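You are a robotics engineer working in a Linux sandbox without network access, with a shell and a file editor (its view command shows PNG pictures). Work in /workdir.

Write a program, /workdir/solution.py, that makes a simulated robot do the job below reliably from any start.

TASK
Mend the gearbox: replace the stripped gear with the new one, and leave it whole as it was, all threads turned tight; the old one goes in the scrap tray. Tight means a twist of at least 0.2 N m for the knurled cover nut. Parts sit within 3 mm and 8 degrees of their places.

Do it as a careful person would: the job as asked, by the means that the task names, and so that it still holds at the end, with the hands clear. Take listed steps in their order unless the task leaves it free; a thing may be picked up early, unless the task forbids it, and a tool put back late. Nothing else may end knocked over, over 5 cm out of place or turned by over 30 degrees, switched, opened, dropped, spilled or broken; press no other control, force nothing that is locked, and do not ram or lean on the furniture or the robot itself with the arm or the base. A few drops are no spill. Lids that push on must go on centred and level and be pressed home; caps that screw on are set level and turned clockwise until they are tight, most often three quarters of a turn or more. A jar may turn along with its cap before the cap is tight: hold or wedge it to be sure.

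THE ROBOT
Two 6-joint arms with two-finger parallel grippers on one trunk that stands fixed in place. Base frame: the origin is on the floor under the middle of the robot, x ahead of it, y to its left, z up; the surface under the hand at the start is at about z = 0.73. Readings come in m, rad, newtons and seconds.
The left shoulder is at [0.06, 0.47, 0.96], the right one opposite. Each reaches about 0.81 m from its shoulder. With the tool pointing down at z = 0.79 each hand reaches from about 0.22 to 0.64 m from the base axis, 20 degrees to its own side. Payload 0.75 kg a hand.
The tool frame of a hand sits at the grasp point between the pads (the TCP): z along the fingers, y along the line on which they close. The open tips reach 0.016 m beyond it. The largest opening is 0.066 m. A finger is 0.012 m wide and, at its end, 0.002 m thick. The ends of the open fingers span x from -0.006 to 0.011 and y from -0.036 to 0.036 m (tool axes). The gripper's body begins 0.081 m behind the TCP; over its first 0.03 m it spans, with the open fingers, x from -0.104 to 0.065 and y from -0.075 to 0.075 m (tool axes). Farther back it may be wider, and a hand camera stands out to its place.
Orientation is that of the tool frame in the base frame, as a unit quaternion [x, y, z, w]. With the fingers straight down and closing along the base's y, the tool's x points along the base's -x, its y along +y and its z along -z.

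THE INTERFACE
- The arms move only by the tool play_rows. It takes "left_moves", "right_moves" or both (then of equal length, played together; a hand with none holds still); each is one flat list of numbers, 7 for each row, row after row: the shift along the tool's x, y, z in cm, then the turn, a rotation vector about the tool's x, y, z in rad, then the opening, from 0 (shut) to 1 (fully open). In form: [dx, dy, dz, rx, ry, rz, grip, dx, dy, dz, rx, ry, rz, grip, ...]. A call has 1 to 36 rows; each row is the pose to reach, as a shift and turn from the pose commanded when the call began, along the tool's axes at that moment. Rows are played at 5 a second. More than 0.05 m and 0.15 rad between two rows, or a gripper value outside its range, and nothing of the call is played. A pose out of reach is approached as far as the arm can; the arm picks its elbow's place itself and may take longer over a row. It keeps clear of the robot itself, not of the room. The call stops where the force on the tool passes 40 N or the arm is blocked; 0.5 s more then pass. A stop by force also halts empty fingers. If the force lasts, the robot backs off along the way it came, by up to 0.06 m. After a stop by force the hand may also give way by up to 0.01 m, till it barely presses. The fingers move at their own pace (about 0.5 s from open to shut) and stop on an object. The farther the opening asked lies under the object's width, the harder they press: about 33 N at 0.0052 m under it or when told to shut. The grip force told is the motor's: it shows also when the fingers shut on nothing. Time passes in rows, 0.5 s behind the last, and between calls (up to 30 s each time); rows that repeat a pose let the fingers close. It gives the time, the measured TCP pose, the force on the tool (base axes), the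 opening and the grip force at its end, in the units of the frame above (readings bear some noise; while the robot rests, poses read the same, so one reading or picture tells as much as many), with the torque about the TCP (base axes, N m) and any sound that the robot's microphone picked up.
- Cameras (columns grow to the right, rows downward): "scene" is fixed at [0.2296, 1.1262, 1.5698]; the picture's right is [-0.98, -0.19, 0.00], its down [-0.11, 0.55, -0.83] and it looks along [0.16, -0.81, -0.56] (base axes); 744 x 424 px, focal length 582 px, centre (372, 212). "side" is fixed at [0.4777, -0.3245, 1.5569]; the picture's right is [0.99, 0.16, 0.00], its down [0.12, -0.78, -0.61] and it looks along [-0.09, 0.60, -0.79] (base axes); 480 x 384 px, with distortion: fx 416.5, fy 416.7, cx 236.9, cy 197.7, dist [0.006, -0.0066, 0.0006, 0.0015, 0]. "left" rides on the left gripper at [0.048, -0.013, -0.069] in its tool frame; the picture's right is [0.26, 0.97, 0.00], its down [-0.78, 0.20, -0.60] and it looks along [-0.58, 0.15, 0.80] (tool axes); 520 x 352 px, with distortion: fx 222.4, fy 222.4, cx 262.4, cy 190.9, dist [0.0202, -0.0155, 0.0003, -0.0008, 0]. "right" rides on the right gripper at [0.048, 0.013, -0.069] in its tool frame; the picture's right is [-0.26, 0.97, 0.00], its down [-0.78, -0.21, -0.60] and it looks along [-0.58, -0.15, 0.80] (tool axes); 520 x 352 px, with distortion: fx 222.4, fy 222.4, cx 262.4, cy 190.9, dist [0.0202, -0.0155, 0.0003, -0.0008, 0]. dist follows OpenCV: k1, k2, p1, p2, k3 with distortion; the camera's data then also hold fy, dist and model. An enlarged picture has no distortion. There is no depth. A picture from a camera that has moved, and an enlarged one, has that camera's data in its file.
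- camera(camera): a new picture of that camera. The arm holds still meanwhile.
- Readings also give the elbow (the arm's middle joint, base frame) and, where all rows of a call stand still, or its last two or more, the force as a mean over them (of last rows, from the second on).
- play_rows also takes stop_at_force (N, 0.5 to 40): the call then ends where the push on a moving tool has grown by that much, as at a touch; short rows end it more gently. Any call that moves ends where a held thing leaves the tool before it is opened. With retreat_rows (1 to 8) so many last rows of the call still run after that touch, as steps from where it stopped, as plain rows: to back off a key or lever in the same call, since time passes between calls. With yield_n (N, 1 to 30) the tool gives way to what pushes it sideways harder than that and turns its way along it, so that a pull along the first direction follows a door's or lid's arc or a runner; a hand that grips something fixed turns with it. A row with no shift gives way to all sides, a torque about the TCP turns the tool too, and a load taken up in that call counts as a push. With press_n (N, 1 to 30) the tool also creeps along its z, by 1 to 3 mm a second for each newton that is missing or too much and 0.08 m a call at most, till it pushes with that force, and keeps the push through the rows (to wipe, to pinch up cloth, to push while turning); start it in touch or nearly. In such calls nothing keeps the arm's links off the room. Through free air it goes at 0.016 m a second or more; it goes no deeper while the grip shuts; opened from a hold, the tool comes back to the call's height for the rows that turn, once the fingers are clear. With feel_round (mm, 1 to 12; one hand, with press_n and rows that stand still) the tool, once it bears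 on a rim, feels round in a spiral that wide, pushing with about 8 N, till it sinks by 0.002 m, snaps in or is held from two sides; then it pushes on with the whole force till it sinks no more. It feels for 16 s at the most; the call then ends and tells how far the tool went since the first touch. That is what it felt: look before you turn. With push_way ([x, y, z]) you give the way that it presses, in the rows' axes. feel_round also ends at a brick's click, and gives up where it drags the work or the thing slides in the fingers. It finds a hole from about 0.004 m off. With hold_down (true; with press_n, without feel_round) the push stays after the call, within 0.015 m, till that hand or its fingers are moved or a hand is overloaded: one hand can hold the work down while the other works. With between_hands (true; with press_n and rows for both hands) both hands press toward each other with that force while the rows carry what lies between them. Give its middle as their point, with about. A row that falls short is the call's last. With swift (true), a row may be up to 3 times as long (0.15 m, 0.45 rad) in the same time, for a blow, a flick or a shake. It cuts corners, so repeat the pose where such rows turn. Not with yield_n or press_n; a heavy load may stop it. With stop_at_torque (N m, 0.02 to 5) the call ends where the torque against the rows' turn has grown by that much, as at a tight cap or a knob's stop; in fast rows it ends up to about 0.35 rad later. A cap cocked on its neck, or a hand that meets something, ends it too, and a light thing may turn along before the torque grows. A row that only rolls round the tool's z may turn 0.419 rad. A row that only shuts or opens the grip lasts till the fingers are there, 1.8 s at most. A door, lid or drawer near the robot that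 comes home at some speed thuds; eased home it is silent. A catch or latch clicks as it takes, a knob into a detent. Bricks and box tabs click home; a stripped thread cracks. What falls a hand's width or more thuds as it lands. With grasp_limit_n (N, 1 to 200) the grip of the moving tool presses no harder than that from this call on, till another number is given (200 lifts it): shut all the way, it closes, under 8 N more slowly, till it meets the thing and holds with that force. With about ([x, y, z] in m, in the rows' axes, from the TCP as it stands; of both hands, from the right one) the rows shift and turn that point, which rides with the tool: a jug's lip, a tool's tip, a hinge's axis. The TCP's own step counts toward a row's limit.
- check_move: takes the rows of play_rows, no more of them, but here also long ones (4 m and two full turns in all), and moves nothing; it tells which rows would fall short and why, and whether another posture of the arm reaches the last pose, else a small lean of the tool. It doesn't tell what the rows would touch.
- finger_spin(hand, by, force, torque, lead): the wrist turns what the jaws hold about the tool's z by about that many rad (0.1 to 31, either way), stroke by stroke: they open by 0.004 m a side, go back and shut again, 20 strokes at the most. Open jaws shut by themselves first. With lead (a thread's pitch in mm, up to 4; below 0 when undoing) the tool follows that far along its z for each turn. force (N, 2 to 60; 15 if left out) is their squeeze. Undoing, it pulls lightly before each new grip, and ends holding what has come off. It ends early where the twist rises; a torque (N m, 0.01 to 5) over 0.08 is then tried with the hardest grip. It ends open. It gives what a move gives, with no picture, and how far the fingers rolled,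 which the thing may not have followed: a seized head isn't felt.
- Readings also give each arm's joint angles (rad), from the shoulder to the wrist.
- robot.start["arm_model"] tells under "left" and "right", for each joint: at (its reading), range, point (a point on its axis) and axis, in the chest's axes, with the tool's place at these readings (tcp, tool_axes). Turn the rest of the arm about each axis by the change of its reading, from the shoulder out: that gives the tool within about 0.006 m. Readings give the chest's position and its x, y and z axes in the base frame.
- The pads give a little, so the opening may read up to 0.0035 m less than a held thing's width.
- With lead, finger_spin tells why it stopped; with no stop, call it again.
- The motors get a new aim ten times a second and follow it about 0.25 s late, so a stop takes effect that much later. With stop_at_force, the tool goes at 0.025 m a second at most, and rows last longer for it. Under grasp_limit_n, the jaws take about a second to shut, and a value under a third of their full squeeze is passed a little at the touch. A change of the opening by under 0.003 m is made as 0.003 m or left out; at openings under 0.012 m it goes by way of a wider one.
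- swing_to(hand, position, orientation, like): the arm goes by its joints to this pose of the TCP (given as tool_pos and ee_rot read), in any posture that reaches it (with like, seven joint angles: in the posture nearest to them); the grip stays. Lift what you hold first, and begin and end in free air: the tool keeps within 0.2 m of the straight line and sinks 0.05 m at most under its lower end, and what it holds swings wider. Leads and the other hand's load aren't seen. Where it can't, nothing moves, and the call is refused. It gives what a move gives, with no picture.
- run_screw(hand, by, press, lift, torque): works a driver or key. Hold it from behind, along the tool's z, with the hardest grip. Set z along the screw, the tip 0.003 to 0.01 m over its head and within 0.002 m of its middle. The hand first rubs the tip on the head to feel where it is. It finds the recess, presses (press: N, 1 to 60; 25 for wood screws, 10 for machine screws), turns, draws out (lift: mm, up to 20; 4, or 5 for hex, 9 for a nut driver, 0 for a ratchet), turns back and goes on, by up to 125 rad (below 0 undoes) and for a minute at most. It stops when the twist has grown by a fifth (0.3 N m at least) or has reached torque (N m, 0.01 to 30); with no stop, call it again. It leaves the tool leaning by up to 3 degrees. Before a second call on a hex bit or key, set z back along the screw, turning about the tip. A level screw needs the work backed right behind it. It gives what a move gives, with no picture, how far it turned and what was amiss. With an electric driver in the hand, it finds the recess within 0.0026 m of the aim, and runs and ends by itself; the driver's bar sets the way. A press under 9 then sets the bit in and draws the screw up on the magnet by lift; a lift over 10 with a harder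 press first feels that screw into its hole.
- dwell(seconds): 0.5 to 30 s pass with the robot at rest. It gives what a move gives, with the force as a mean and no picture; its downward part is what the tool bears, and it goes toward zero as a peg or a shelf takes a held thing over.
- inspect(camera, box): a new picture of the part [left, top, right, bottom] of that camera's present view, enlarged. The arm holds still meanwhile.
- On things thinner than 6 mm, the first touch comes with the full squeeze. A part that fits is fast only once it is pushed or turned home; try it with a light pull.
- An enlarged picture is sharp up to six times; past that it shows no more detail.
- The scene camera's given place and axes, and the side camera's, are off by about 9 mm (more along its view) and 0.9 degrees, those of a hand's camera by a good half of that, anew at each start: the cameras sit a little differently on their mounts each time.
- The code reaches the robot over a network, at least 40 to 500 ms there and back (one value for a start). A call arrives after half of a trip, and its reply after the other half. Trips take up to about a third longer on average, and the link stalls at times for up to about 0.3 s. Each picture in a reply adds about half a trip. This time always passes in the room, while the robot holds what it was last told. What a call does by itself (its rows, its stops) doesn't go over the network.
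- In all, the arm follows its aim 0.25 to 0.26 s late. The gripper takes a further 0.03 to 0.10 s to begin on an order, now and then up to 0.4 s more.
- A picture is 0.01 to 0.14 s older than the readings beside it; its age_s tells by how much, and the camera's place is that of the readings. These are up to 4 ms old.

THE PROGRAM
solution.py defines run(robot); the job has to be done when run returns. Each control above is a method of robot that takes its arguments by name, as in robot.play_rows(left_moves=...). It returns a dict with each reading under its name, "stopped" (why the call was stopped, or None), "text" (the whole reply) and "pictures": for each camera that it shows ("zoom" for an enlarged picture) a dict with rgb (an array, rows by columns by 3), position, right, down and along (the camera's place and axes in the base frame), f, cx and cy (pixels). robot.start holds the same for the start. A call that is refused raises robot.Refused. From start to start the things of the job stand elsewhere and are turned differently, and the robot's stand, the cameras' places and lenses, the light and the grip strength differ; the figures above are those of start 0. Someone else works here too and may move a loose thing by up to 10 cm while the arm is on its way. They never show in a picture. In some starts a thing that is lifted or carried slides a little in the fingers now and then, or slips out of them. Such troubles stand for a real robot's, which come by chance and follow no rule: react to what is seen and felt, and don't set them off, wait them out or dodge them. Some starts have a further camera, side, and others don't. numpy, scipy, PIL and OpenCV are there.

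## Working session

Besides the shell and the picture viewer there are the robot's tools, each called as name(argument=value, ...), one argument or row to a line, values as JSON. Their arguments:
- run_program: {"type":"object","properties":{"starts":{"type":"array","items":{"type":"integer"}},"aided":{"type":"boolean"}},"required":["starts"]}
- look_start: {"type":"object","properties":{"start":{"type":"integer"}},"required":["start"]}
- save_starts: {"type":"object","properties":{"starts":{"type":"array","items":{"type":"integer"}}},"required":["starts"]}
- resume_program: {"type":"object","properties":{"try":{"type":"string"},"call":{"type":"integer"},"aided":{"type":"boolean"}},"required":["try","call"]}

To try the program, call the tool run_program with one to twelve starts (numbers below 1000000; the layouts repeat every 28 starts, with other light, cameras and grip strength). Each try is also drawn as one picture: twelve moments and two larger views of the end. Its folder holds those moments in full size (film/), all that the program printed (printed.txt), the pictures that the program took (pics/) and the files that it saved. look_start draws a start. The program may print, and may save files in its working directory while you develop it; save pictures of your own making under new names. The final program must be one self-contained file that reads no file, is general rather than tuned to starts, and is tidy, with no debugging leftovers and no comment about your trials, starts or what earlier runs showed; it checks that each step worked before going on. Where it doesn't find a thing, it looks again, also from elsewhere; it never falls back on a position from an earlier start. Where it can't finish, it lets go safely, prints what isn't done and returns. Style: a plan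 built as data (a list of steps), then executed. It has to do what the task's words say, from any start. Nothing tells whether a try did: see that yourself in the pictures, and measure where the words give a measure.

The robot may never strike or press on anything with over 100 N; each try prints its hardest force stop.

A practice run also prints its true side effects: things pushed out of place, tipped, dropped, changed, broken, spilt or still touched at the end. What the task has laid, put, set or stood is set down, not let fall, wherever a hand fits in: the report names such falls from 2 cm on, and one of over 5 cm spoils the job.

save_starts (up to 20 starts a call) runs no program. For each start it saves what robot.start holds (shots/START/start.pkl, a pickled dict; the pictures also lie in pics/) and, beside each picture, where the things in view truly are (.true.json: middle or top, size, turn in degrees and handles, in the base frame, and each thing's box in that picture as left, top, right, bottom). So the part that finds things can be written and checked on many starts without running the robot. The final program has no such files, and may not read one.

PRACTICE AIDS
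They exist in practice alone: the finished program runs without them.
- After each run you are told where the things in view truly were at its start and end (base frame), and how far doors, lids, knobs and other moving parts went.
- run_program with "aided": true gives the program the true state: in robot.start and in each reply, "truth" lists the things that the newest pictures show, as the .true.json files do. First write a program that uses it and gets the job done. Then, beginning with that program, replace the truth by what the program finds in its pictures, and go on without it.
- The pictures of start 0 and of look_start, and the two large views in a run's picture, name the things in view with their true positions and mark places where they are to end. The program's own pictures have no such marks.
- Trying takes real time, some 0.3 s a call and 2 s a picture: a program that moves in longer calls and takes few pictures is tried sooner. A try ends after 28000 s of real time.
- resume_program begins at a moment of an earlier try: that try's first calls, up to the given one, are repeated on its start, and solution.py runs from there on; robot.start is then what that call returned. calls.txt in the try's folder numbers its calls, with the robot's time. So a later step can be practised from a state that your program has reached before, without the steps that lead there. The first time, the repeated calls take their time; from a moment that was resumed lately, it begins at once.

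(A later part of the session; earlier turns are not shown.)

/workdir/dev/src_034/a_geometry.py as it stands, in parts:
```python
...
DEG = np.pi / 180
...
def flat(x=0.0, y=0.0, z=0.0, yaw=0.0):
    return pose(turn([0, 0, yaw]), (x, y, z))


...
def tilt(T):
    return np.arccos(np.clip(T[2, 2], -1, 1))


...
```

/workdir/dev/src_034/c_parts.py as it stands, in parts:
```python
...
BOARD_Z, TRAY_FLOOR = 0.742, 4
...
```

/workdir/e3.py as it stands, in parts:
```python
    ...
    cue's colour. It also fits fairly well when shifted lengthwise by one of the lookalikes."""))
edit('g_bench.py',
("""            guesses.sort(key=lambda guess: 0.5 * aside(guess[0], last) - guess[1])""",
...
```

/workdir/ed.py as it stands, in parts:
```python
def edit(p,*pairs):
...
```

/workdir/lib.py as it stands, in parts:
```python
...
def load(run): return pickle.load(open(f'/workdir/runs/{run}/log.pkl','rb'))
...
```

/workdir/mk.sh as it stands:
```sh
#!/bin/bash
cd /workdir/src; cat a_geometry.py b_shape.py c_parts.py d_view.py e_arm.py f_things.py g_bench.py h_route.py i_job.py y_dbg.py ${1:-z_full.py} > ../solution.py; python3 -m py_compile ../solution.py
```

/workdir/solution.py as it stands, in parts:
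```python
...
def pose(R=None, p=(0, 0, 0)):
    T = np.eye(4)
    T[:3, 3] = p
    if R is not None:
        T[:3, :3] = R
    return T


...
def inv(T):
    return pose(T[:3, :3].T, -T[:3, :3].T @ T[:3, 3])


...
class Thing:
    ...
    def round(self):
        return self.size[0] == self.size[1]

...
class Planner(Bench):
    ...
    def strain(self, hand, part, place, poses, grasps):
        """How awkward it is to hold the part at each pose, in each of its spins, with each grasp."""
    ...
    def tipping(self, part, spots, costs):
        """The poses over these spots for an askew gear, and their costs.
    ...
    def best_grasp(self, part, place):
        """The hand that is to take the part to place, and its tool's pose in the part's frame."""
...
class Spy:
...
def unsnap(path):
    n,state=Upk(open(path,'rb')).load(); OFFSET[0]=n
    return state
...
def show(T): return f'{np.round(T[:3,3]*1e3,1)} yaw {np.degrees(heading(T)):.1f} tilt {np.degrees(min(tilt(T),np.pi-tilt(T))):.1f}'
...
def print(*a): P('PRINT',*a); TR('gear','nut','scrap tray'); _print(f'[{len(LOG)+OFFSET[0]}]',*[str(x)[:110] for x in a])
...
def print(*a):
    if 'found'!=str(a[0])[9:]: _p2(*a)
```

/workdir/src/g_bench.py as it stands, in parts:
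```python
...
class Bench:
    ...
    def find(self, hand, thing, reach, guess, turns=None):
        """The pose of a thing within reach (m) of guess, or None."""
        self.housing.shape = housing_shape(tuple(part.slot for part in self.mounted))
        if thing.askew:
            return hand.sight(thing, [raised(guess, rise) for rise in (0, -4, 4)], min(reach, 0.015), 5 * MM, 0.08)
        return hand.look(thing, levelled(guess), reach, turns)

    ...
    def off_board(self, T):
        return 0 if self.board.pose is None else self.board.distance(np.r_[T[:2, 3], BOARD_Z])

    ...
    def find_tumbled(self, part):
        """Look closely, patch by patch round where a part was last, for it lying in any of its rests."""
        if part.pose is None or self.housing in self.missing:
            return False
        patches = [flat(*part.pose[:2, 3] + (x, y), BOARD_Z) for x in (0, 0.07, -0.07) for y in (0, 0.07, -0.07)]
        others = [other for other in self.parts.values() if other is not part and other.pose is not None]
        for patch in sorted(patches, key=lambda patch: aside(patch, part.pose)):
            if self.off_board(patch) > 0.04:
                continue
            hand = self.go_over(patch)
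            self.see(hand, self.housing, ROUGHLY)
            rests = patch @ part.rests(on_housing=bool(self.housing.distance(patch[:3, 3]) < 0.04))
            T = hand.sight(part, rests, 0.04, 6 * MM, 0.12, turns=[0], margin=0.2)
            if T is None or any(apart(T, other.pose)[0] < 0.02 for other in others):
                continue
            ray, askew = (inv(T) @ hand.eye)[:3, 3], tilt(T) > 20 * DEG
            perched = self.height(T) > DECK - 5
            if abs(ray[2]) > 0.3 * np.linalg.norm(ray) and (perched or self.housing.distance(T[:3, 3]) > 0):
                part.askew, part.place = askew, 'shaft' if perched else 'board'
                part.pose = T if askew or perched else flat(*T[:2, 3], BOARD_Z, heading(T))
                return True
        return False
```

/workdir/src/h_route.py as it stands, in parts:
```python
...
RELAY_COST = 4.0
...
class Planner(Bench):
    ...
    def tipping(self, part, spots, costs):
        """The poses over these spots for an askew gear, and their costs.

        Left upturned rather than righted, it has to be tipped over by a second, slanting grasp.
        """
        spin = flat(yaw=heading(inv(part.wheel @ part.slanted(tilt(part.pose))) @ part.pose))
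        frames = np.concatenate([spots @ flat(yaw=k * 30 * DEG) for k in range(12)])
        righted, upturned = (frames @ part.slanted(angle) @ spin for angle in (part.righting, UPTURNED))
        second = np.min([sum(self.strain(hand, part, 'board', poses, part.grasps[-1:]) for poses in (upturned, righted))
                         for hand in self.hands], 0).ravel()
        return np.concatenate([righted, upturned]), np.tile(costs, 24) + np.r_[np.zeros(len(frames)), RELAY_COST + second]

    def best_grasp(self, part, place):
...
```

```bash
cd /workdir && cat src/f_things.py && cat src/x14.py src/y_dbg.py
```

```text
# ---------------------------------------------------------------- the things, and how they are spotted from afar

TILTS = np.array([0, 10, -10, 20, -20, 28, -28, -36, 36]) * DEG
COCKED, LEANING, UPTURNED = 40 * DEG, 56 * DEG, 136 * DEG


@dataclass
class Cue:
    """An outline with more of a colour inside than outside; with power 2, also the other way round.

    A slope of that colour counts where it is more than grain times the usual one.
    """
    colour: tuple
    power: int = 1
    grain: float = 5

    def edges(self, view, grid):
        """The colour's slope on this level grid, as complex numbers of length 1 at most, and where it is seen."""
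        pixels = view.project(grid)
        seen = view.shows(pixels)
        tint = cv2.GaussianBlur(view.tint(self.colour), (0, 0), 0.8)
        tint = cv2.GaussianBlur(view.sample(tint, pixels), (0, 0), 0.8)
        slope = (cv2.Sobel(tint, cv2.CV_32F, 1, 0) + 1j * cv2.Sobel(tint, cv2.CV_32F, 0, 1)) / 8
        grain = self.grain * max(8e-4, np.median(np.abs(slope[seen]))) if seen.any() else 1
        strength = np.abs(slope) ** 2 / (np.abs(slope) ** 2 + grain ** 2)
        return seen * strength * np.exp(1j * self.power * np.angle(slope)), seen

    def field(self, views, grid):
        """The mean of its edges in these views, as a picture with two channels."""
        edges, seen = zip(*(self.edges(view, grid) for view in views))
        mean = sum(edges) / np.maximum(sum(seen), 1)
        return cv2.GaussianBlur(np.dstack([mean.real, mean.imag]).astype(np.float32), (0, 0), 1.2)

    def stencil(self, points, normals, pad):
        """What its field is like round an outline, whose points (in cells) and normals are complex numbers."""
        stencil, inward = np.zeros((2 * pad + 1, 2 * pad + 1, 2), np.float32), (-normals) ** self.power / len(points)
        cells = np.round(np.c_[points.imag, points.real]).astype(int) + pad
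        np.add.at(stencil, tuple(cells.T), np.c_[inward.real, inward.imag])
        return stencil


RED, BLUE, TAN, LIGHT = Cue((1, -0.5, -0.5)), Cue((-1, 0, 1)), Cue((1, 0, -1)), Cue((0.2, 0.2, 0.2))
CONTRAST, TAN_RIM, FAINTLY_DARK = Cue(LIGHT.colour, 2), Cue(TAN.colour, 2, 2), Cue((-1, -1, -1), 1, 2)
GLASSY = Cue((-1, 1, 0.5), 1, 2)


@dataclass(eq=False)
class Thing:
    """Sizes are in mm. Its outline, at the height level, stands out by its cues.

    A fit of its shape has to score more than enough. With silhouette, the shape is only the outline of the first
    cue's colour. It also fits fairly well when shifted lengthwise by one of the lookalikes.
    """
    name: str
    size: tuple
    level: float = 0
    cues: tuple = ()
    shape: Shape = None
    silhouette: bool = False
    enough: float = 0.45
    lookalikes: tuple = ()
    pose: np.ndarray = None
    askew: bool = False

    @property
    def round(self):
        return self.size[0] == self.size[1]

    @property
    def turns(self):
        """The turns about its axis that a fit starts from."""
        if self.round:
            return wrap(np.arange(0, self.shape.period - 1e-6, 3 * DEG), self.shape.period)
        return wrap(np.arange(0, 180, 6) * DEG, np.pi) if self.silhouette else np.array([0, -4, 4, -8, 8, -12, 12]) * DEG

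    def distance(self, points):
        """How far these points lie from it."""
        local, half = apply(inv(self.pose), points), np.array(self.size) * MM / 2
        beyond = np.maximum(np.abs(local - (0, 0, half[2])) - half, 0)
        if self.round:
            return np.hypot(np.maximum(np.hypot(local[..., 0], local[..., 1]) - half[0], 0), beyond[..., 2])
        return np.linalg.norm(beyond, axis=-1)

    def spot(self, views, centre, reach, height=0, under=()):
        """Its likeliest poses at this height, within reach (m) of centre and under these points, with scores up to 1."""
        cell = np.clip(self.size[0] / 20, 1.5, 4) * MM
        pad = int(np.hypot(*self.size[:2]) / 2 * MM / cell) + 2
        steps = np.arange(-int(reach / cell) - pad, int(reach / cell) + pad + 1) * cell
        xs, ys = np.meshgrid(centre[0] + steps, centre[1] + steps)
        grid = np.dstack([xs, ys, 0 * xs + BOARD_Z + (height + self.level) * MM])
        fields = [cue.field(views, grid) for cue in self.cues]
        rim, (a, b) = Shape(), np.array(self.size[:2]) / 2
        rim.rim(circle(a - 1) if self.round else rectangle(a, b), 0, one_sided=True, step=1)
        yaws, scores = [0] if self.round else np.linspace(0, np.pi, int(1.6 * pad), endpoint=False), []
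        for yaw in yaws:
            points, normals = (rim.edges[:, k:k + 2] @ (1, 1j) * np.exp(1j * yaw) for k in (0, 6))
            score = np.mean([cv2.matchTemplate(field, cue.stencil(points / cell, normals, pad), cv2.TM_CCORR)
                             for cue, field in zip(self.cues, fields)], 0)
            for x, y, _ in under:
                local = (xs - x + 1j * (ys - y))[pad:-pad, pad:-pad] * np.exp(-1j * yaw) / MM
                score *= (np.abs(local.real) < a - 20) & (np.abs(local.imag) < b - 20)
            scores.append(score)
        best, which = np.max(scores, 0), np.argmax(scores, 0)
        peaks = sorted(np.argwhere(best >= cv2.dilate(best, np.ones((pad, pad)))), key=lambda at: -best[tuple(at)])
        return [(flat(xs[0, j + pad], ys[i + pad, 0], BOARD_Z + height * MM, yaws[which[i, j]]), best[i, j])
                for i, j in peaks[:20]]


@dataclass(eq=False)
class Part(Thing):
    """A part of the gearbox. It is held at the height hold, where it is neck wide, with the force squeeze.

    On the housing it sits at shaft, with its foot at the height seat; on its way down it may catch at the gates.
    Its place is 'seat', 'shaft' (on it, but not home), 'board', 'tray', 'hand', or None while that is not known.
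    A gear that has tumbled and lies askew is held across its wheel; let go at the tilt righting, it falls on its foot.
    """
    slot: str = 'middle'
    hold: float = 24.4
    neck: float = 14
    squeeze: float = 12
    shaft: float = 0
    seat: float = 37
    gates: tuple = (MIDDLE_TIP, TEETH_TOP)
    righting: float = None
    clear: bool = False
    place: str = 'seat'
    grip: np.ndarray = None

    @property
    def width(self):
        return self.size[0] if self.askew else self.neck

    @property
    def spins(self):
        """The turns about its axis that make no difference to where it is and how it can be held."""
        return np.array([flat(yaw=k * 30 * DEG) for k in range(12 if self.round and not self.askew else 1)])

    @property
    def wheel(self):
        """The level frame in the middle of an askew gear's wheel, with x toward where its axis points."""
        return flat(*apply(self.pose, (self.level - 4) * MM * UP), np.arctan2(self.pose[1, 2], self.pose[0, 2]))

    @property
    def grasps(self):
        """The poses of the tool that hold it, in its own frame. Slanted at an askew gear, the camera faces its wheel."""
        if self.askew:
            facing = np.pi * (self.pose[2, 2] > 0)
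            ways = [(a, facing + np.pi) for a in TILTS[:3]] + [(a, facing) for a in TILTS]
            tools = [pose(turn([0, a, 0]) @ down(yaw)) @ flat(*-PAD) for a, yaw in ways]
            return inv(self.pose) @ self.wheel @ np.array(tools)
        return np.array([pose(down(yaw) @ turn([0, a, 0]), (self.hold + 5 * abs(np.sin(a))) * MM * UP) @ flat(*-PAD)
                         for a in TILTS for yaw in ([0] if self.round else [0, np.pi])])

    def slanted(self, angle):
        """A gear's pose on its rim, its axis tipped toward x by this angle; its wheel is over the origin."""
        height = 25.6 * np.sin(angle) + 4 * abs(np.cos(angle))
        return pose(turn([0, angle, 0]), height * MM * UP) @ flat(z=(4 - self.level) * MM, yaw=7.5 * DEG)

    def rests(self, on_housing):
        """The poses in which it can come to rest after a fall, over a point of the board."""
        poses = [flat(z=height * MM, yaw=a) for height in (0, DECK, WALL_TOP) for a in self.turns]
        slants = [(0, LEANING)] + [(0, UPTURNED)] * (self.slot == 'middle') + [(DECK, COCKED), (55, COCKED)] * on_housing
        for height, angle in slants if self.righting else ():
            poses += [flat(z=height * MM, yaw=a) @ self.slanted(angle) for a in np.arange(0, 360, 6) * DEG]
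        return np.array(poses)


def gearbox_parts():
    gear = dict(size=(51, 51, 26), level=8, righting=LEANING)
    return [Part('nut', (26, 26, 15), 15, (RED,), nut_shape(),
                 slot='nut', hold=10.5, neck=26, squeeze=HARDEST, seat=78, gates=(MIDDLE_TIP,)),
            Part('cover', (148, 38, 8), 8, (GLASSY,), cover_shape(), enough=0.42, lookalikes=(-SHAFT_X, SHAFT_X),
                 slot='cover', hold=6.5, neck=38, seat=64, gates=(MIDDLE_TIP, SIDE_TIP), clear=True),
            Part('output gear', (51, 51, 26), 17.5, (BLUE,), output_gear_shape(),
                 slot='output', shaft=SHAFT_X, gates=(SIDE_TIP, TEETH_TOP), righting=20 * DEG),
            Part('stripped gear', **gear, cues=(TAN,), shape=middle_gear_shape(), enough=0.38),
            Part('new gear', **gear, cues=(LIGHT,), shape=middle_gear_shape(), place='board')]


_print=print
def print(*a): P('PRINT',*a); TR('gear','nut','scrap tray'); _print(f'[{len(LOG)+OFFSET[0]}]',*[str(x)[:110] for x in a])
def STEP(job,k,what):
    P('==== step',k,what,'t',getattr(SPY[0],'last',{}).get('t') if LOG else 0); snap(str(k),(job,k)); TR('housing')
def trace(cls,name,fmt):
    f=getattr(cls,name)
    def g(*a,**k):
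        r=f(*a,**k); P(fmt(r,*a,**k)); return r
    setattr(cls,name,g)
def lean(h): return f'lean {np.round(turn_vector(h.lean)/DEG,1)} rise {h.rise*1e3:.1f}'
def gripstr(G): return f'{np.round(G[:3,3]*1e3,1)} tiltxy {np.round(np.degrees(np.arcsin(G[:2,2])),1)}'
trace(Hand,'carry',lambda r,h,T,*a,**k:f' carry z {(T[2,3]-BOARD_Z)*1e3:.1f} err {np.round((h.load.pose-T)[:3,3]*1e3,1)} tilt {tilt(h.load.pose)/DEG:.1f} gap {h.gap:.1f}')
trace(Hand,'check_load',lambda r,h:f' grip {gripstr(h.load.grip)}')
trace(Hand,'look',lambda r,h,*a,**k:f'   {h.side} {lean(h)}')
trace(Hand,'true_up',lambda r,h,*a:f' flange {show(h.flange)}')
trace(Job,'close_on',lambda r,j,h,p,f:f' closed {h.gap:.1f} at {gripstr(inv(h.tool)@p.pose)}')
trace(Job,'best_grasp',lambda r,j,p,pl:f'GRASP {p.name} {r[0].side} {show(p.pose@r[1])}')
trace(Job,'best_stop',lambda r,j,h,pl:f'STOP {r[0]} {show(r[1])}')
trace(Hand,'twist',lambda r,h,c,s,a,*x,**k:f' twist {a} tz {r[h.side+"_ft_torque"][2]} bear {x[1:]} push {h.push} roll {h.q[5]:.2f} gap {h.gap:.1f}')
trace(Hand,'circle',lambda r,h,T,rad:f' CIRCLE {rad} z {(h.load.pose[2,3]-BOARD_Z)*1e3:.1f} err {np.round((h.tool-T)[:3,3]*1e3,1)}')
trace(Hand,'settle',lambda r,h,T,**k:f' settled {np.round((h.tool-T)[:3,3]*1e3,1)}')
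trace(Job,'is_off',lambda r,j,h:f' off {r}')
def work(robot):
    if os.path.exists('/workdir/resume.txt') and robot.start['t']>0:
        job,k=unsnap(open('/workdir/resume.txt').read().strip()); execute(job,k)
    else: execute(Job(robot))

trace(Job,'find_tumbled',lambda r,j,p:f'TUMBLED {r} {p.place} {show(p.pose)} true tilt {tilt(p.pose)/DEG:.0f} | {SPY[0].truth[p.name]["centre"]} {SPY[0].truth[p.name]["tilt"]}')
def drops(job,name,count):
    rng=np.random.default_rng(len(LOG)); part=job.parts[name]; n=0
    for k in range(count):
        state={}
        def drop(job):
            if part.place!='hand': job.pick(part,*job.best_grasp(part,'seat'))
            hand=job.holder
            stop,T=job.best_stop(hand,'seat')
            if stop!='seat':
                job.set_down(hand,stop,T); raise Trouble('relay')
            a=rng.uniform(0,6.28); r=rng.uniform(.002,.009)
            L=flat(r*np.cos(a),r*np.sin(a))@T
            job.travel(hand,raised(L,rng.uniform(90,100)-job.height(L))@inv(part.grip))
            at=part.pose; hand.load=None; hand.jaws(part.width+11); part.place=None; state['at']=at
            hand.go(raised(hand.tool,20)); hand.view()
            t=SPY[0].truth[name]; c=np.array(t['centre']); H=job.housing.pose
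            _print(f'[{len(LOG)}] DROP',name,np.round(apply(inv(H),c)*1e3),'tilt',t['tilt']); P('DROP',c,t['tilt'])
            if t['tilt']<4 and abs(t['foot_top_z'][0]-.742)<.003:
                part.pose=flat(*c[:2],BOARD_Z,np.radians(t['yaw'])); part.place='board'; return
            if t['tilt']>170: raise SystemError('flipped')
            snap(f'drop{name[0]}{k}',(job,9))
            job.recover()
            raise Trouble('found')
        def both(job):
            if not state: drop(job)
            else: job.bring(name,'seat'); state['ok']=1
        bad=attempt(job,both,(),4)
        if state.get('ok') or bad:
            t=SPY[0].truth[name]; _print(f'[{len(LOG)}] RESULT',bad,np.round(apply(inv(job.housing.pose),np.array(t['centre']))*1e3),t['tilt']); n+=1
        if bad: raise SystemError('failed')
    job.bring(name,'seat')
PLAN[9:]=[('drops',drops,'new gear',2),('drops',drops,'output gear',4)]
_p2=print
def print(*a):
    if 'found'!=str(a[0])[9:]: _p2(*a)
import pickle, time, os
np.set_printoptions(precision=4,suppress=True,linewidth=200)
LOG=[]; TXT=[]; SPY=[]
def P(*a):
    TXT.append(f'[{len(LOG)+OFFSET[0]}] '+' '.join(str(x) for x in a))
OFFSET=[0]
def draw(view,shape,T,sc=1.5):
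    im=cv2.resize(view.rgb[:,:,::-1],None,fx=sc,fy=sc,interpolation=cv2.INTER_CUBIC)
    if shape is not None:
        for u in (view.shown(shape,T)[1]+.5)*sc-.5:
            cv2.circle(im,tuple(np.round(u*16).astype(int)),13,(0,255,0),-1,cv2.LINE_AA,4)
    return im
def DBG(tag,hand,view,shape,T,q):
    n=len(LOG)+OFFSET[0]
    cv2.imwrite(f'fit_{n:03d}_{tag.split()[0]}.jpg',draw(view,shape,T))
    LOG[-1][3].setdefault('fits',[]).append(dict(tag=tag,q=q,T=T,eye=view.eye,tool=hand.tool,gap=hand.gap,side=hand.side,read=hand.read,blocked=cv2.imencode('.png',view.blocked)[1]))
    P('  fit',tag,f'q={q:.2f}',show(T))
class Spy:
    def __init__(s,robot): s.r=robot; s.start=robot.start; s.Refused=robot.Refused; s.truth={t['name']:t for t in robot.start.get('truth') or []}
    def __getattr__(s,name):
        if name.startswith('__'): raise AttributeError(name)
        def call(**kw):
            o=getattr(s.r,name)(**kw)
            for t in o.get('truth') or []: s.truth[t['name']]=t
            LOG.append((name,kw,o,{})); s.last=o
            extra={k:v for k,v in o.items() if not k.startswith(('left_','right_','chest','text','pictures','truth','left joints allow','right joints allow')) and k!='t' and v is not None and 'of its own' not in k}
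            if extra: P('!!',extra)
            return o
        return call
def finish(robot):
    out=[]
    for name,kw,o,x in LOG:
        o=dict(o)
        if o.get('pictures'):
            o['pictures']={k:{**p,'rgb':cv2.imencode('.png',p['rgb'])[1]} for k,p in o['pictures'].items()}
        out.append((name,kw,o,x))
    pickle.dump(dict(start=robot.start,log=out,offset=OFFSET[0]),open('log.pkl','wb'))
    open('log.txt','w').write('\n'.join(TXT)+'\n')
class Pk(pickle.Pickler):
    def persistent_id(s,o):
        if isinstance(o,Spy): return 'robot'
        if isinstance(o,type) and globals().get(o.__name__) is o and o.__module__==Trouble.__module__: return 'class:'+o.__name__
class Upk(pickle.Unpickler):
    def persistent_load(s,i): return SPY[0] if i=='robot' else globals()[i[6:]]
def snap(name,state):
    n=len(LOG)+OFFSET[0]
    with open(f'snap_{name}.pkl','wb') as f: Pk(f).dump((n,state))
    P('SNAP',name,n)
def unsnap(path):
    n,state=Upk(open(path,'rb')).load(); OFFSET[0]=n
    return state
def run(robot):
    spy=Spy(robot); SPY.append(spy)
    try: work(spy)
    except SystemError as e: _print(e)
    except Exception:
        import traceback; P(traceback.format_exc()); print(traceback.format_exc()[-600:])
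    finally: finish(robot)
def tp(t): return flat(t['centre'][0],t['centre'][1],t['foot_top_z'][0],np.radians(t['yaw']))
def show(T): return f'{np.round(T[:3,3]*1e3,1)} yaw {np.degrees(heading(T)):.1f} tilt {np.degrees(min(tilt(T),np.pi-tilt(T))):.1f}'
def TR(*names):
    for n,t in SPY[0].truth.items():
        if any(k in n for k in names): P('   truth',n,t.get('centre'),t.get('yaw'),t.get('tilt'),t.get('foot_top_z'))
```

```bash
cd /workdir && ls runs | tail -12; cat sm.sh lg.sh; ./sm.sh 035 | cut -c1-220
```

```text
034_start170
034_start171
034_start172
034_start173
034_start174
034_start175
035_start171
035_start176
035_start177
035_start178
035_start179
035_start180
#!/bin/bash
# summary of a run
for d in /workdir/runs/$1_start*; do echo "== ${d##*_}: $(grep -c CIRCLE $d/log.txt) circles; $(grep 'felt' $d/log.txt | tail -1 | sed 's/  */ /g')"; grep "PRINT\|Error\|Trouble:" $d/log.txt | sed 's/PRINT //; s/Trouble: //' | cut -c1-${2:-90} | head -${3:-9}; done
#!/bin/bash
# lg.sh run from to [exclude-regex]
awk -F'[][]' -v a=$2 -v b=$3 '$2>=a && $2<=b' /workdir/runs/$1/log.txt | grep -v "${4:-truth\|lean\|SNAP}" | sed 's/  */ /g' | cut -c1-120
== start171: 0 circles; 
[276] the right hand stopped: stopped in row 13 (right hand): the held thing left the tool
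[416] there is no room for the new gear
[417] there is no room for the new gear
== start176: 2 circles; 
[277] the right hand stopped: stopped in row 11 (right hand): the held thing left the tool
[319] the left hand stopped: stopped in row 10 (left hand): the held thing left the tool; 
== start177: 0 circles; 
[575] the output gear is not where it was
[665] the output gear is not where it was
[755] the output gear is not where it was
== start178: 0 circles; 
[380] not found: new gear
[484] not found: new gear
[589] not found: new gear
[691] not found: new gear
== start179: 0 circles; 
[161] the left hand stopped: stopped in row 8 (left hand): the held thing left the tool; t
[216] the left hand stopped: stopped in row 12 (left hand): the held thing left the tool; 
[242] the left hand stopped: stopped in row 7 (left hand): the held thing left the tool; t
[403] not found: new gear
[479] not found: new gear
[556] not found: new gear
[632] not found: new gear
== start180: 2 circles; 
[791] the output gear is not where it was
[896] the output gear is not where it was
[1002] the output gear is not where it was
```

```bash
cd /workdir && grep -n "TUMBLED\|DROP\|PRINT\|GRASP\|STOP" runs/035_start180/log.txt | tail -14 | sed 's/  */ /g' | cut -c1-170; ./lg.sh 035_start180 778 792; echo; grep -n "TUMBLED\|DROP\|PRINT\|GRASP\|STOP" runs/035_start177/log.txt | tail -12 | sed 's/  */ /g' | cut -c1-170; ./lg.sh 035_start177 562 576; echo; grep -n "TUMBLED\|DROP\|PRINT\|GRASP\|STOP" runs/035_start171/log.txt | tail -12 | sed 's/  */ /g' | cut -c1-170; ./lg.sh 035_start171 398 417
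```

```text
559:[629] GRASP new gear left [305.4 86. 777.4] yaw 157.4 tilt 0.0
571:[644] STOP seat [326.2 246.5 779. ] yaw 34.4 tilt 0.0
593:[664] GRASP output gear left [295.4 420.5 777.4] yaw -179.1 tilt 0.0
605:[680] STOP seat [332.6 207.8 779. ] yaw -84.7 tilt 0.0
606:[685] DROP [0.338 0.187 0.813] 10
749:[785] TUMBLED True shaft [337.7 191.9 799.5] yaw 4.9 tilt 9.8 true tilt 10 | [0.338, 0.187, 0.813] 10
750:[785] GRASP output gear left [340.7 186.1 834.4] yaw -175.1 tilt 9.8
755:[791] PRINT Trouble: the output gear is not where it was
901:[890] TUMBLED True shaft [337.6 192.2 799.1] yaw 4.9 tilt 9.9 true tilt 10 | [0.338, 0.187, 0.813] 10
902:[890] GRASP output gear left [340.5 186.3 834. ] yaw -175.1 tilt 9.9
907:[896] PRINT Trouble: the output gear is not where it was
1055:[996] TUMBLED True shaft [337.6 192.1 799.3] yaw 4.8 tilt 9.9 true tilt 10 | [0.338, 0.187, 0.813] 10
1056:[996] GRASP output gear left [340.5 186.2 834.1] yaw -175.2 tilt 9.9
1061:[1002] PRINT Trouble: the output gear is not where it was
[778] fit wide q=0.00 [0. 0. 0.] yaw 0.0 tilt 0.0
[779] fit output gear q=0.20 [ 416.5 -109.7 741.3] yaw -3.3 tilt 0.3
[780] fit output gear q=0.13 [ 485.4 -132.9 742.7] yaw 4.4 tilt 0.6
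[781] fit output gear q=0.13 [433.8 -39.5 738.1] yaw -0.0 tilt 0.7
[784] fit housing q=0.59 [328.3 243.8 741.6] yaw -85.0 tilt 0.2
[785] fit output gear q=0.88 [337.7 191.9 799.5] yaw 4.9 tilt 9.8
[785] TUMBLED True shaft [337.7 191.9 799.5] yaw 4.9 tilt 9.8 true tilt 10 | [0.338, 0.187, 0.813] 10
[785] GRASP output gear left [340.7 186.1 834.4] yaw -175.1 tilt 9.8
[787] fit housing q=0.64 [327.2 244.7 742.6] yaw -85.2 tilt 0.1
[791] fit output gear q=0.27 [337.3 188.2 799.6] yaw 0.9 tilt 0.1
[791] PRINT Trouble: the output gear is not where it was

429:[453] GRASP output gear left [366.4 316.7 777.4] yaw 148.6 tilt 0.0
441:[469] STOP seat [407.4 84.7 779. ] yaw -14.2 tilt 0.0
442:[474] DROP [0.475 0.105 0.756] 163
570:[572] TUMBLED True board [473.4 100.1 742. ] yaw -0.5 tilt 0.0 true tilt 0 | [0.475, 0.105, 0.756] 163
571:[572] GRASP output gear left [471.2 98.9 777.4] yaw 29.5 tilt 0.0
574:[575] PRINT Trouble: the output gear is not where it was
699:[662] TUMBLED True board [473.4 100.3 742. ] yaw -0.5 tilt 0.0 true tilt 0 | [0.475, 0.105, 0.756] 163
700:[662] GRASP output gear left [471.2 99.1 777.4] yaw 29.5 tilt 0.0
703:[665] PRINT Trouble: the output gear is not where it was
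826:[751] TUMBLED True board [474.5 98.1 742. ] yaw -0.6 tilt 0.0 true tilt 0 | [0.475, 0.105, 0.756] 163
827:[751] GRASP output gear left [472. 98.1 777.4] yaw -0.6 tilt 0.0
830:[755] PRINT Trouble: the output gear is not where it was
[562] fit housing q=0.90 [381.2 109.5 742.1] yaw -44.0 tilt 0.2
[563] fit output gear q=0.84 [380.5 110.4 770.1] yaw -4.6 tilt 1.5
[565] fit housing q=0.81 [380.3 110.7 742.3] yaw -44.0 tilt 0.3
[566] fit output gear q=0.31 [386.6 111.8 787.1] yaw 148.2 tilt 45.6
[568] fit housing q=0.82 [381.5 109.1 741.1] yaw -43.7 tilt 0.5
[569] fit output gear q=0.20 [404.2 56.6 760.7] yaw -40.2 tilt 54.2
[571] fit housing q=0.86 [382.1 111.6 742.5] yaw -44.0 tilt 0.4
[572] fit output gear q=0.72 [473.4 100.1 742.4] yaw -0.5 tilt 16.3
[572] TUMBLED True board [473.4 100.1 742. ] yaw -0.5 tilt 0.0 true tilt 0 | [0.475, 0.105, 0.756] 163
[572] GRASP output gear left [471.2 98.9 777.4] yaw 29.5 tilt 0.0
[575] fit output gear q=0.36 [476.7 103.8 747.4] yaw -2.9 tilt 0.1
[575] PRINT Trouble: the output gear is not where it was

212:[219] GRASP stripped gear right [433.1 77.5 816.6] yaw -118.3 tilt 28.0
226:[244] STOP tray [ 587.3 -140.2 746. ] yaw -89.8 tilt 0.0
240:[260] GRASP new gear right [515.3 -35.2 779.6] yaw -102.5 tilt 28.0
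252:[275] STOP seat [435.2 85.6 779. ] yaw -27.1 tilt 0.0
254:[276] PRINT Trouble: the right hand stopped: stopped in row 13 (right hand): the held thing left the tool; the commanded pose is now the measured one
266:[283] GRASP new gear right [515.1 -40.1 779.6] yaw -100.8 tilt 28.0
278:[298] STOP seat [435.2 85.6 779. ] yaw -57.1 tilt 0.0
279:[304] DROP [0.484 0.091 0.757] 133
376:[388] TUMBLED True board [492.2 87.3 766.2] yaw -26.3 tilt 46.5 true tilt 133 | [0.484, 0.091, 0.757] 133
377:[388] GRASP new gear left [481.9 87.3 772. ] yaw 0.0 tilt 28.0
387:[416] PRINT Trouble: there is no room for the new gear
396:[417] PRINT Trouble: there is no room for the new gear
[404] settled [1.8 0.3 1.3]
[412] settled [3.9 0.7 2.2]
[413] closed 50.4 at [ 2. 0.7 10.1] tiltxy [-74.9 -0.7]
[414] carry z 34.3 err [-1.5 2.8 -3.5] tilt 132.6 gap 50.4
[415] carry z 44.3 err [-1.3 0.2 -3.7] tilt 132.7 gap 50.4
[416] fit new gear q=0.92 [489.3 88.2 782.5] yaw 31.8 tilt 43.2
[416] grip [ 2.1 -0.1 10.3] tiltxy [-70.8 1.2]
[416] PRINT Trouble: there is no room for the new gear
[417] PRINT Trouble: there is no room for the new gear
```

```bash
cd /workdir && cat t41.py | head -50; ls runs/035_start171/snap*; cat ed.py
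```

```text
import sys
argv=sys.argv[1:]; sys.argv=sys.argv[:1]
exec(open('/workdir/mock.py').read())
def why(h,T,ok):
    if ok: return
    for z in (0,20,100):
        G=raised(T,z); L=h.limits.copy(); h.limits=L*3+[-3,3]; q=h.posture(G); h.limits=L
        print("   why",z,None if q is None else np.round(q,2),np.round(np.ravel(h.slack(G[None])),3))
rng=np.random.default_rng(1)
for n in map(int,argv):
    F=Fake(n); OUT=[]; job=Job(F)
    for h in job.hands: h.sag*=0; h.play*=0; h.aim=h.read
    for k,(what,step,*a) in enumerate(PLAN):
        if what=='fit the new gear': break
        step(job,*a)
    part=job.parts['new gear']; H=job.housing.pose; res=[]
    for k in range(6):
        side=rng.choice([-1,1]); ang=UPTURNED if k%3 else LEANING
        at=H@flat(rng.uniform(-.05,.05),side*rng.uniform(.066,.09))
        if min(t.distance(at[:3,3]) for t in job.obstacles([part]))<.027: continue
        part.pose=flat(*at[:3,3],rng.uniform(-3.14,3.14))@part.slanted(ang); part.askew=True; part.place='board'
        s=f'{ang/DEG:.0f}:'
        for it in range(3):
            t0=time.time()
            try: hand,g=job.best_grasp(part,'seat')
            except Trouble as e: s+=' NOGRASP'; break
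            T0=part.pose@g; ok=all(hand.posture(raised(T0,z)) is not None for z in (0,48))
            hand.load=part; part.grip=inv(g); part.place='hand'
            try: st,T=job.best_stop(hand,'seat')
            except Trouble as e: s+=' NOSTOP'; hand.load=None; break
            T1=T@g; ok2=all(hand.posture(raised(T1,z)) is not None for z in (0,20,100)); why(hand,T1,ok2); why(hand,T0,ok)
            hand.load=None; part.place='board'; part.pose=T
            s+=f' {hand.side[0]}{tl(T0)}{"" if ok else "!!"}>{tl(T1)}{"" if ok2 else "!!"}({T[0,3]:.2f},{T[1,3]:.2f}) t{tilt(T)/DEG:.0f} {time.time()-t0:.0f}s'
            if tilt(T)<90*DEG: break
        res.append(s)
    print(n,*res,sep='\n   ')
runs/035_start171/snap_0.pkl
runs/035_start171/snap_1.pkl
runs/035_start171/snap_2.pkl
runs/035_start171/snap_3.pkl
runs/035_start171/snap_4.pkl
runs/035_start171/snap_5.pkl
runs/035_start171/snap_6.pkl
runs/035_start171/snap_7.pkl
runs/035_start171/snap_8.pkl
runs/035_start171/snap_9.pkl
runs/035_start171/snap_dropn0.pkl
def edit(p,*pairs):
    p='/workdir/src/'+p; s=open(p).read()
    for a,b in pairs:
        if isinstance(a,tuple):
            i=s.index(a[0]); j=s.index(a[1],i) if a[1] else len(s); s=s[:i]+b+s[j:]
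        else:
            assert s.count(a)==1,(p,a,s.count(a)); s=s.replace(a,b)
    open(p,'w').write(s)
```

```bash
cd /workdir && cat > t48.py <<'E'
exec(open('/workdir/solution.py').read())
class R: start={}; Refused=Exception
SPY.append(Spy(R()))
job,k=unsnap('runs/035_start171/snap_dropn0.pkl')
L=pickle.load(open('runs/035_start171/log.pkl','rb'))['log']
F=[(i,f) for i,(n,kw,o,x) in enumerate(L) for f in x.get('fits',[]) if f['tag']=='new gear' and f['q']>.7 and i>380]
part=job.parts['new gear']; part.askew=True; part.place='board'; part.pose=F[0][1]['T']
hand,g=job.best_grasp(part,'seat'); print(hand.side,show(part.pose@g))
def costs(grip,pose_):
    part.grip=grip; part.pose=pose_
    spots,c=job.spots(part); sp,c2=job.tipping(part,spots,c)
    s=job.strain(hand,part,'board',sp,inv(grip)[None])[:,0,0]; n=len(sp)//2
    print(len(spots),'righted ok',np.isfinite(s[:n]).sum(),'upturned ok',np.isfinite(s[n:]).sum(),'second ok',np.isfinite(c2[n:]).sum(),'both',np.isfinite((s+c2)[n:]).sum(),'best',(s+c2).min().round(1))
    t=sp[[0,n]]@inv(grip); print([show(x) for x in t])
costs(inv(g),part.pose)
f=F[-1][1]; costs(inv(f['tool'])@f['T'],f['T'])
E
python3 t48.py
```

```text
[304] left [481.9  87.3 772. ] yaw 0.0 tilt 28.0
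[304] 83 righted ok 36 upturned ok 51 second ok 68 both 0 best 8.5
[304] ['[293.6 290.4 774.5] yaw 137.8 tilt 49.5', '[304.3 280.7 770.9] yaw 137.8 tilt 30.5']
[304] 83 righted ok 0 upturned ok 46 second ok 63 both 0 best inf
[304] ['[290.9 292.7 771.1] yaw 135.4 tilt 53.2', '[301.3 283.3 773.7] yaw 136.2 tilt 26.8']
```

```bash
cd /workdir && python3 - <<'E'
from ed import edit
edit('h_route.py',("""        return np.concatenate([righted, upturned]), np.tile(costs, 24) + np.r_[np.zeros(len(frames)), RELAY_COST + second]
""","""        extra = np.r_[np.zeros(len(frames)), RELAY_COST + np.minimum(second, 30)]
        return np.concatenate([righted, upturned]), np.tile(costs, 24) + extra
"""))
edit('g_bench.py',("""        if thing.askew:
            return hand.sight""","""        if tilt(guess) > 6 * DEG:
            return hand.sight"""),
("""        patches = [flat(*part.pose[:2, 3] + (x, y), BOARD_Z) for x in (0, 0.07, -0.07) for y in (0, 0.07, -0.07)]
""","""        steps = np.array([0, 1, -1, 2, -2]) * 0.07
        patches = [flat(*part.pose[:2, 3] + (x, y), BOARD_Z) for x in steps for y in steps]
"""),
("""            if self.off_board(patch) > 0.04:
""","""            if self.off_board(patch) > 0.025:
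"""))
E
grep -n "self.find(\|\.see(\|\.expect(" src/[g-i]_*.py | cut -c1-150; cat src/a_geometry.py | sed -n 1,81p
```

```text
src/g_bench.py:84:        T = self.find(hand, thing, reach, thing.pose)
src/g_bench.py:91:        if not self.see(hand, thing, reach):
src/g_bench.py:112:        self.expect(hand, thing)
src/g_bench.py:170:            T = self.find(hand, thing, 0.025, guess, turns)
src/g_bench.py:183:        if self.see(hand, self.housing, ROUGHLY):
src/g_bench.py:193:            self.see(hand, self.housing, ROUGHLY)
src/g_bench.py:216:        self.expect(hand, self.housing)
src/g_bench.py:234:        self.expect(hand, self.housing)
src/g_bench.py:249:            T = self.find(self.look_closer(self.tray), part, ROUGHLY, raised(self.tray.pose, TRAY_FLOOR))
src/g_bench.py:266:            self.see(hand, self.housing, ROUGHLY)
src/i_job.py:54:        self.expect(hand, self.housing if mounted else part)
src/i_job.py:58:        self.expect(hand, part, 4 * MM)
src/i_job.py:94:            self.expect(hand, self.tray)
src/i_job.py:108:            self.expect(hand, part, 8 * MM)
src/i_job.py:126:        self.expect(hand, self.housing)
src/i_job.py:132:            self.expect(hand, self.housing, 2 * MM)
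src/i_job.py:178:        self.expect(hand, self.housing)
src/i_job.py:183:            if self.see(hand, self.housing, 5 * MM):
src/i_job.py:228:        self.expect(hand, self.housing, 4 * MM)
from dataclasses import dataclass
from functools import lru_cache

import cv2
import numpy as np
from scipy.optimize import least_squares
from scipy.spatial.transform import Rotation

MM = 1e-3
DEG = np.pi / 180
UP = np.array([0.0, 0.0, 1.0])


class Trouble(Exception):
    """A step did not work."""


# ---------------------------------------------------------------- poses (4 x 4 matrices)

def turn(vector):
    return cv2.Rodrigues(np.array(vector, float))[0]


def turn_vector(R):
    return Rotation.from_matrix(R).as_rotvec()


def pose(R=None, p=(0, 0, 0)):
    T = np.eye(4)
    T[:3, 3] = p
    if R is not None:
        T[:3, :3] = R
    return T


def flat(x=0.0, y=0.0, z=0.0, yaw=0.0):
    return pose(turn([0, 0, yaw]), (x, y, z))


def raised(T, mm):
    return flat(z=mm * MM) @ T


def inv(T):
    return pose(T[:3, :3].T, -T[:3, :3].T @ T[:3, 3])


def apply(T, points):
    return np.asarray(points) @ T[:3, :3].T + T[:3, 3]


def down(yaw):
    """Fingers straight down; the hand's camera looks along yaw."""
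    return turn([0, 0, yaw]) @ np.diag([-1.0, 1.0, -1.0])


def heading(T):
    return np.arctan2(T[1, 0], T[0, 0])


def tilt(T):
    return np.arccos(np.clip(T[2, 2], -1, 1))


def levelled(T):
    return flat(*T[:3, 3], heading(T))


def wrap(angle, period=2 * np.pi):
    return (angle + period / 2) % period - period / 2


def apart(A, B):
    """Distance and angle between two poses."""
    return np.linalg.norm(A[:3, 3] - B[:3, 3]), np.linalg.norm(turn_vector(A[:3, :3].T @ B[:3, :3]))


def aside(A, B):
    return np.linalg.norm(A[:2, 3] - B[:2, 3])
```

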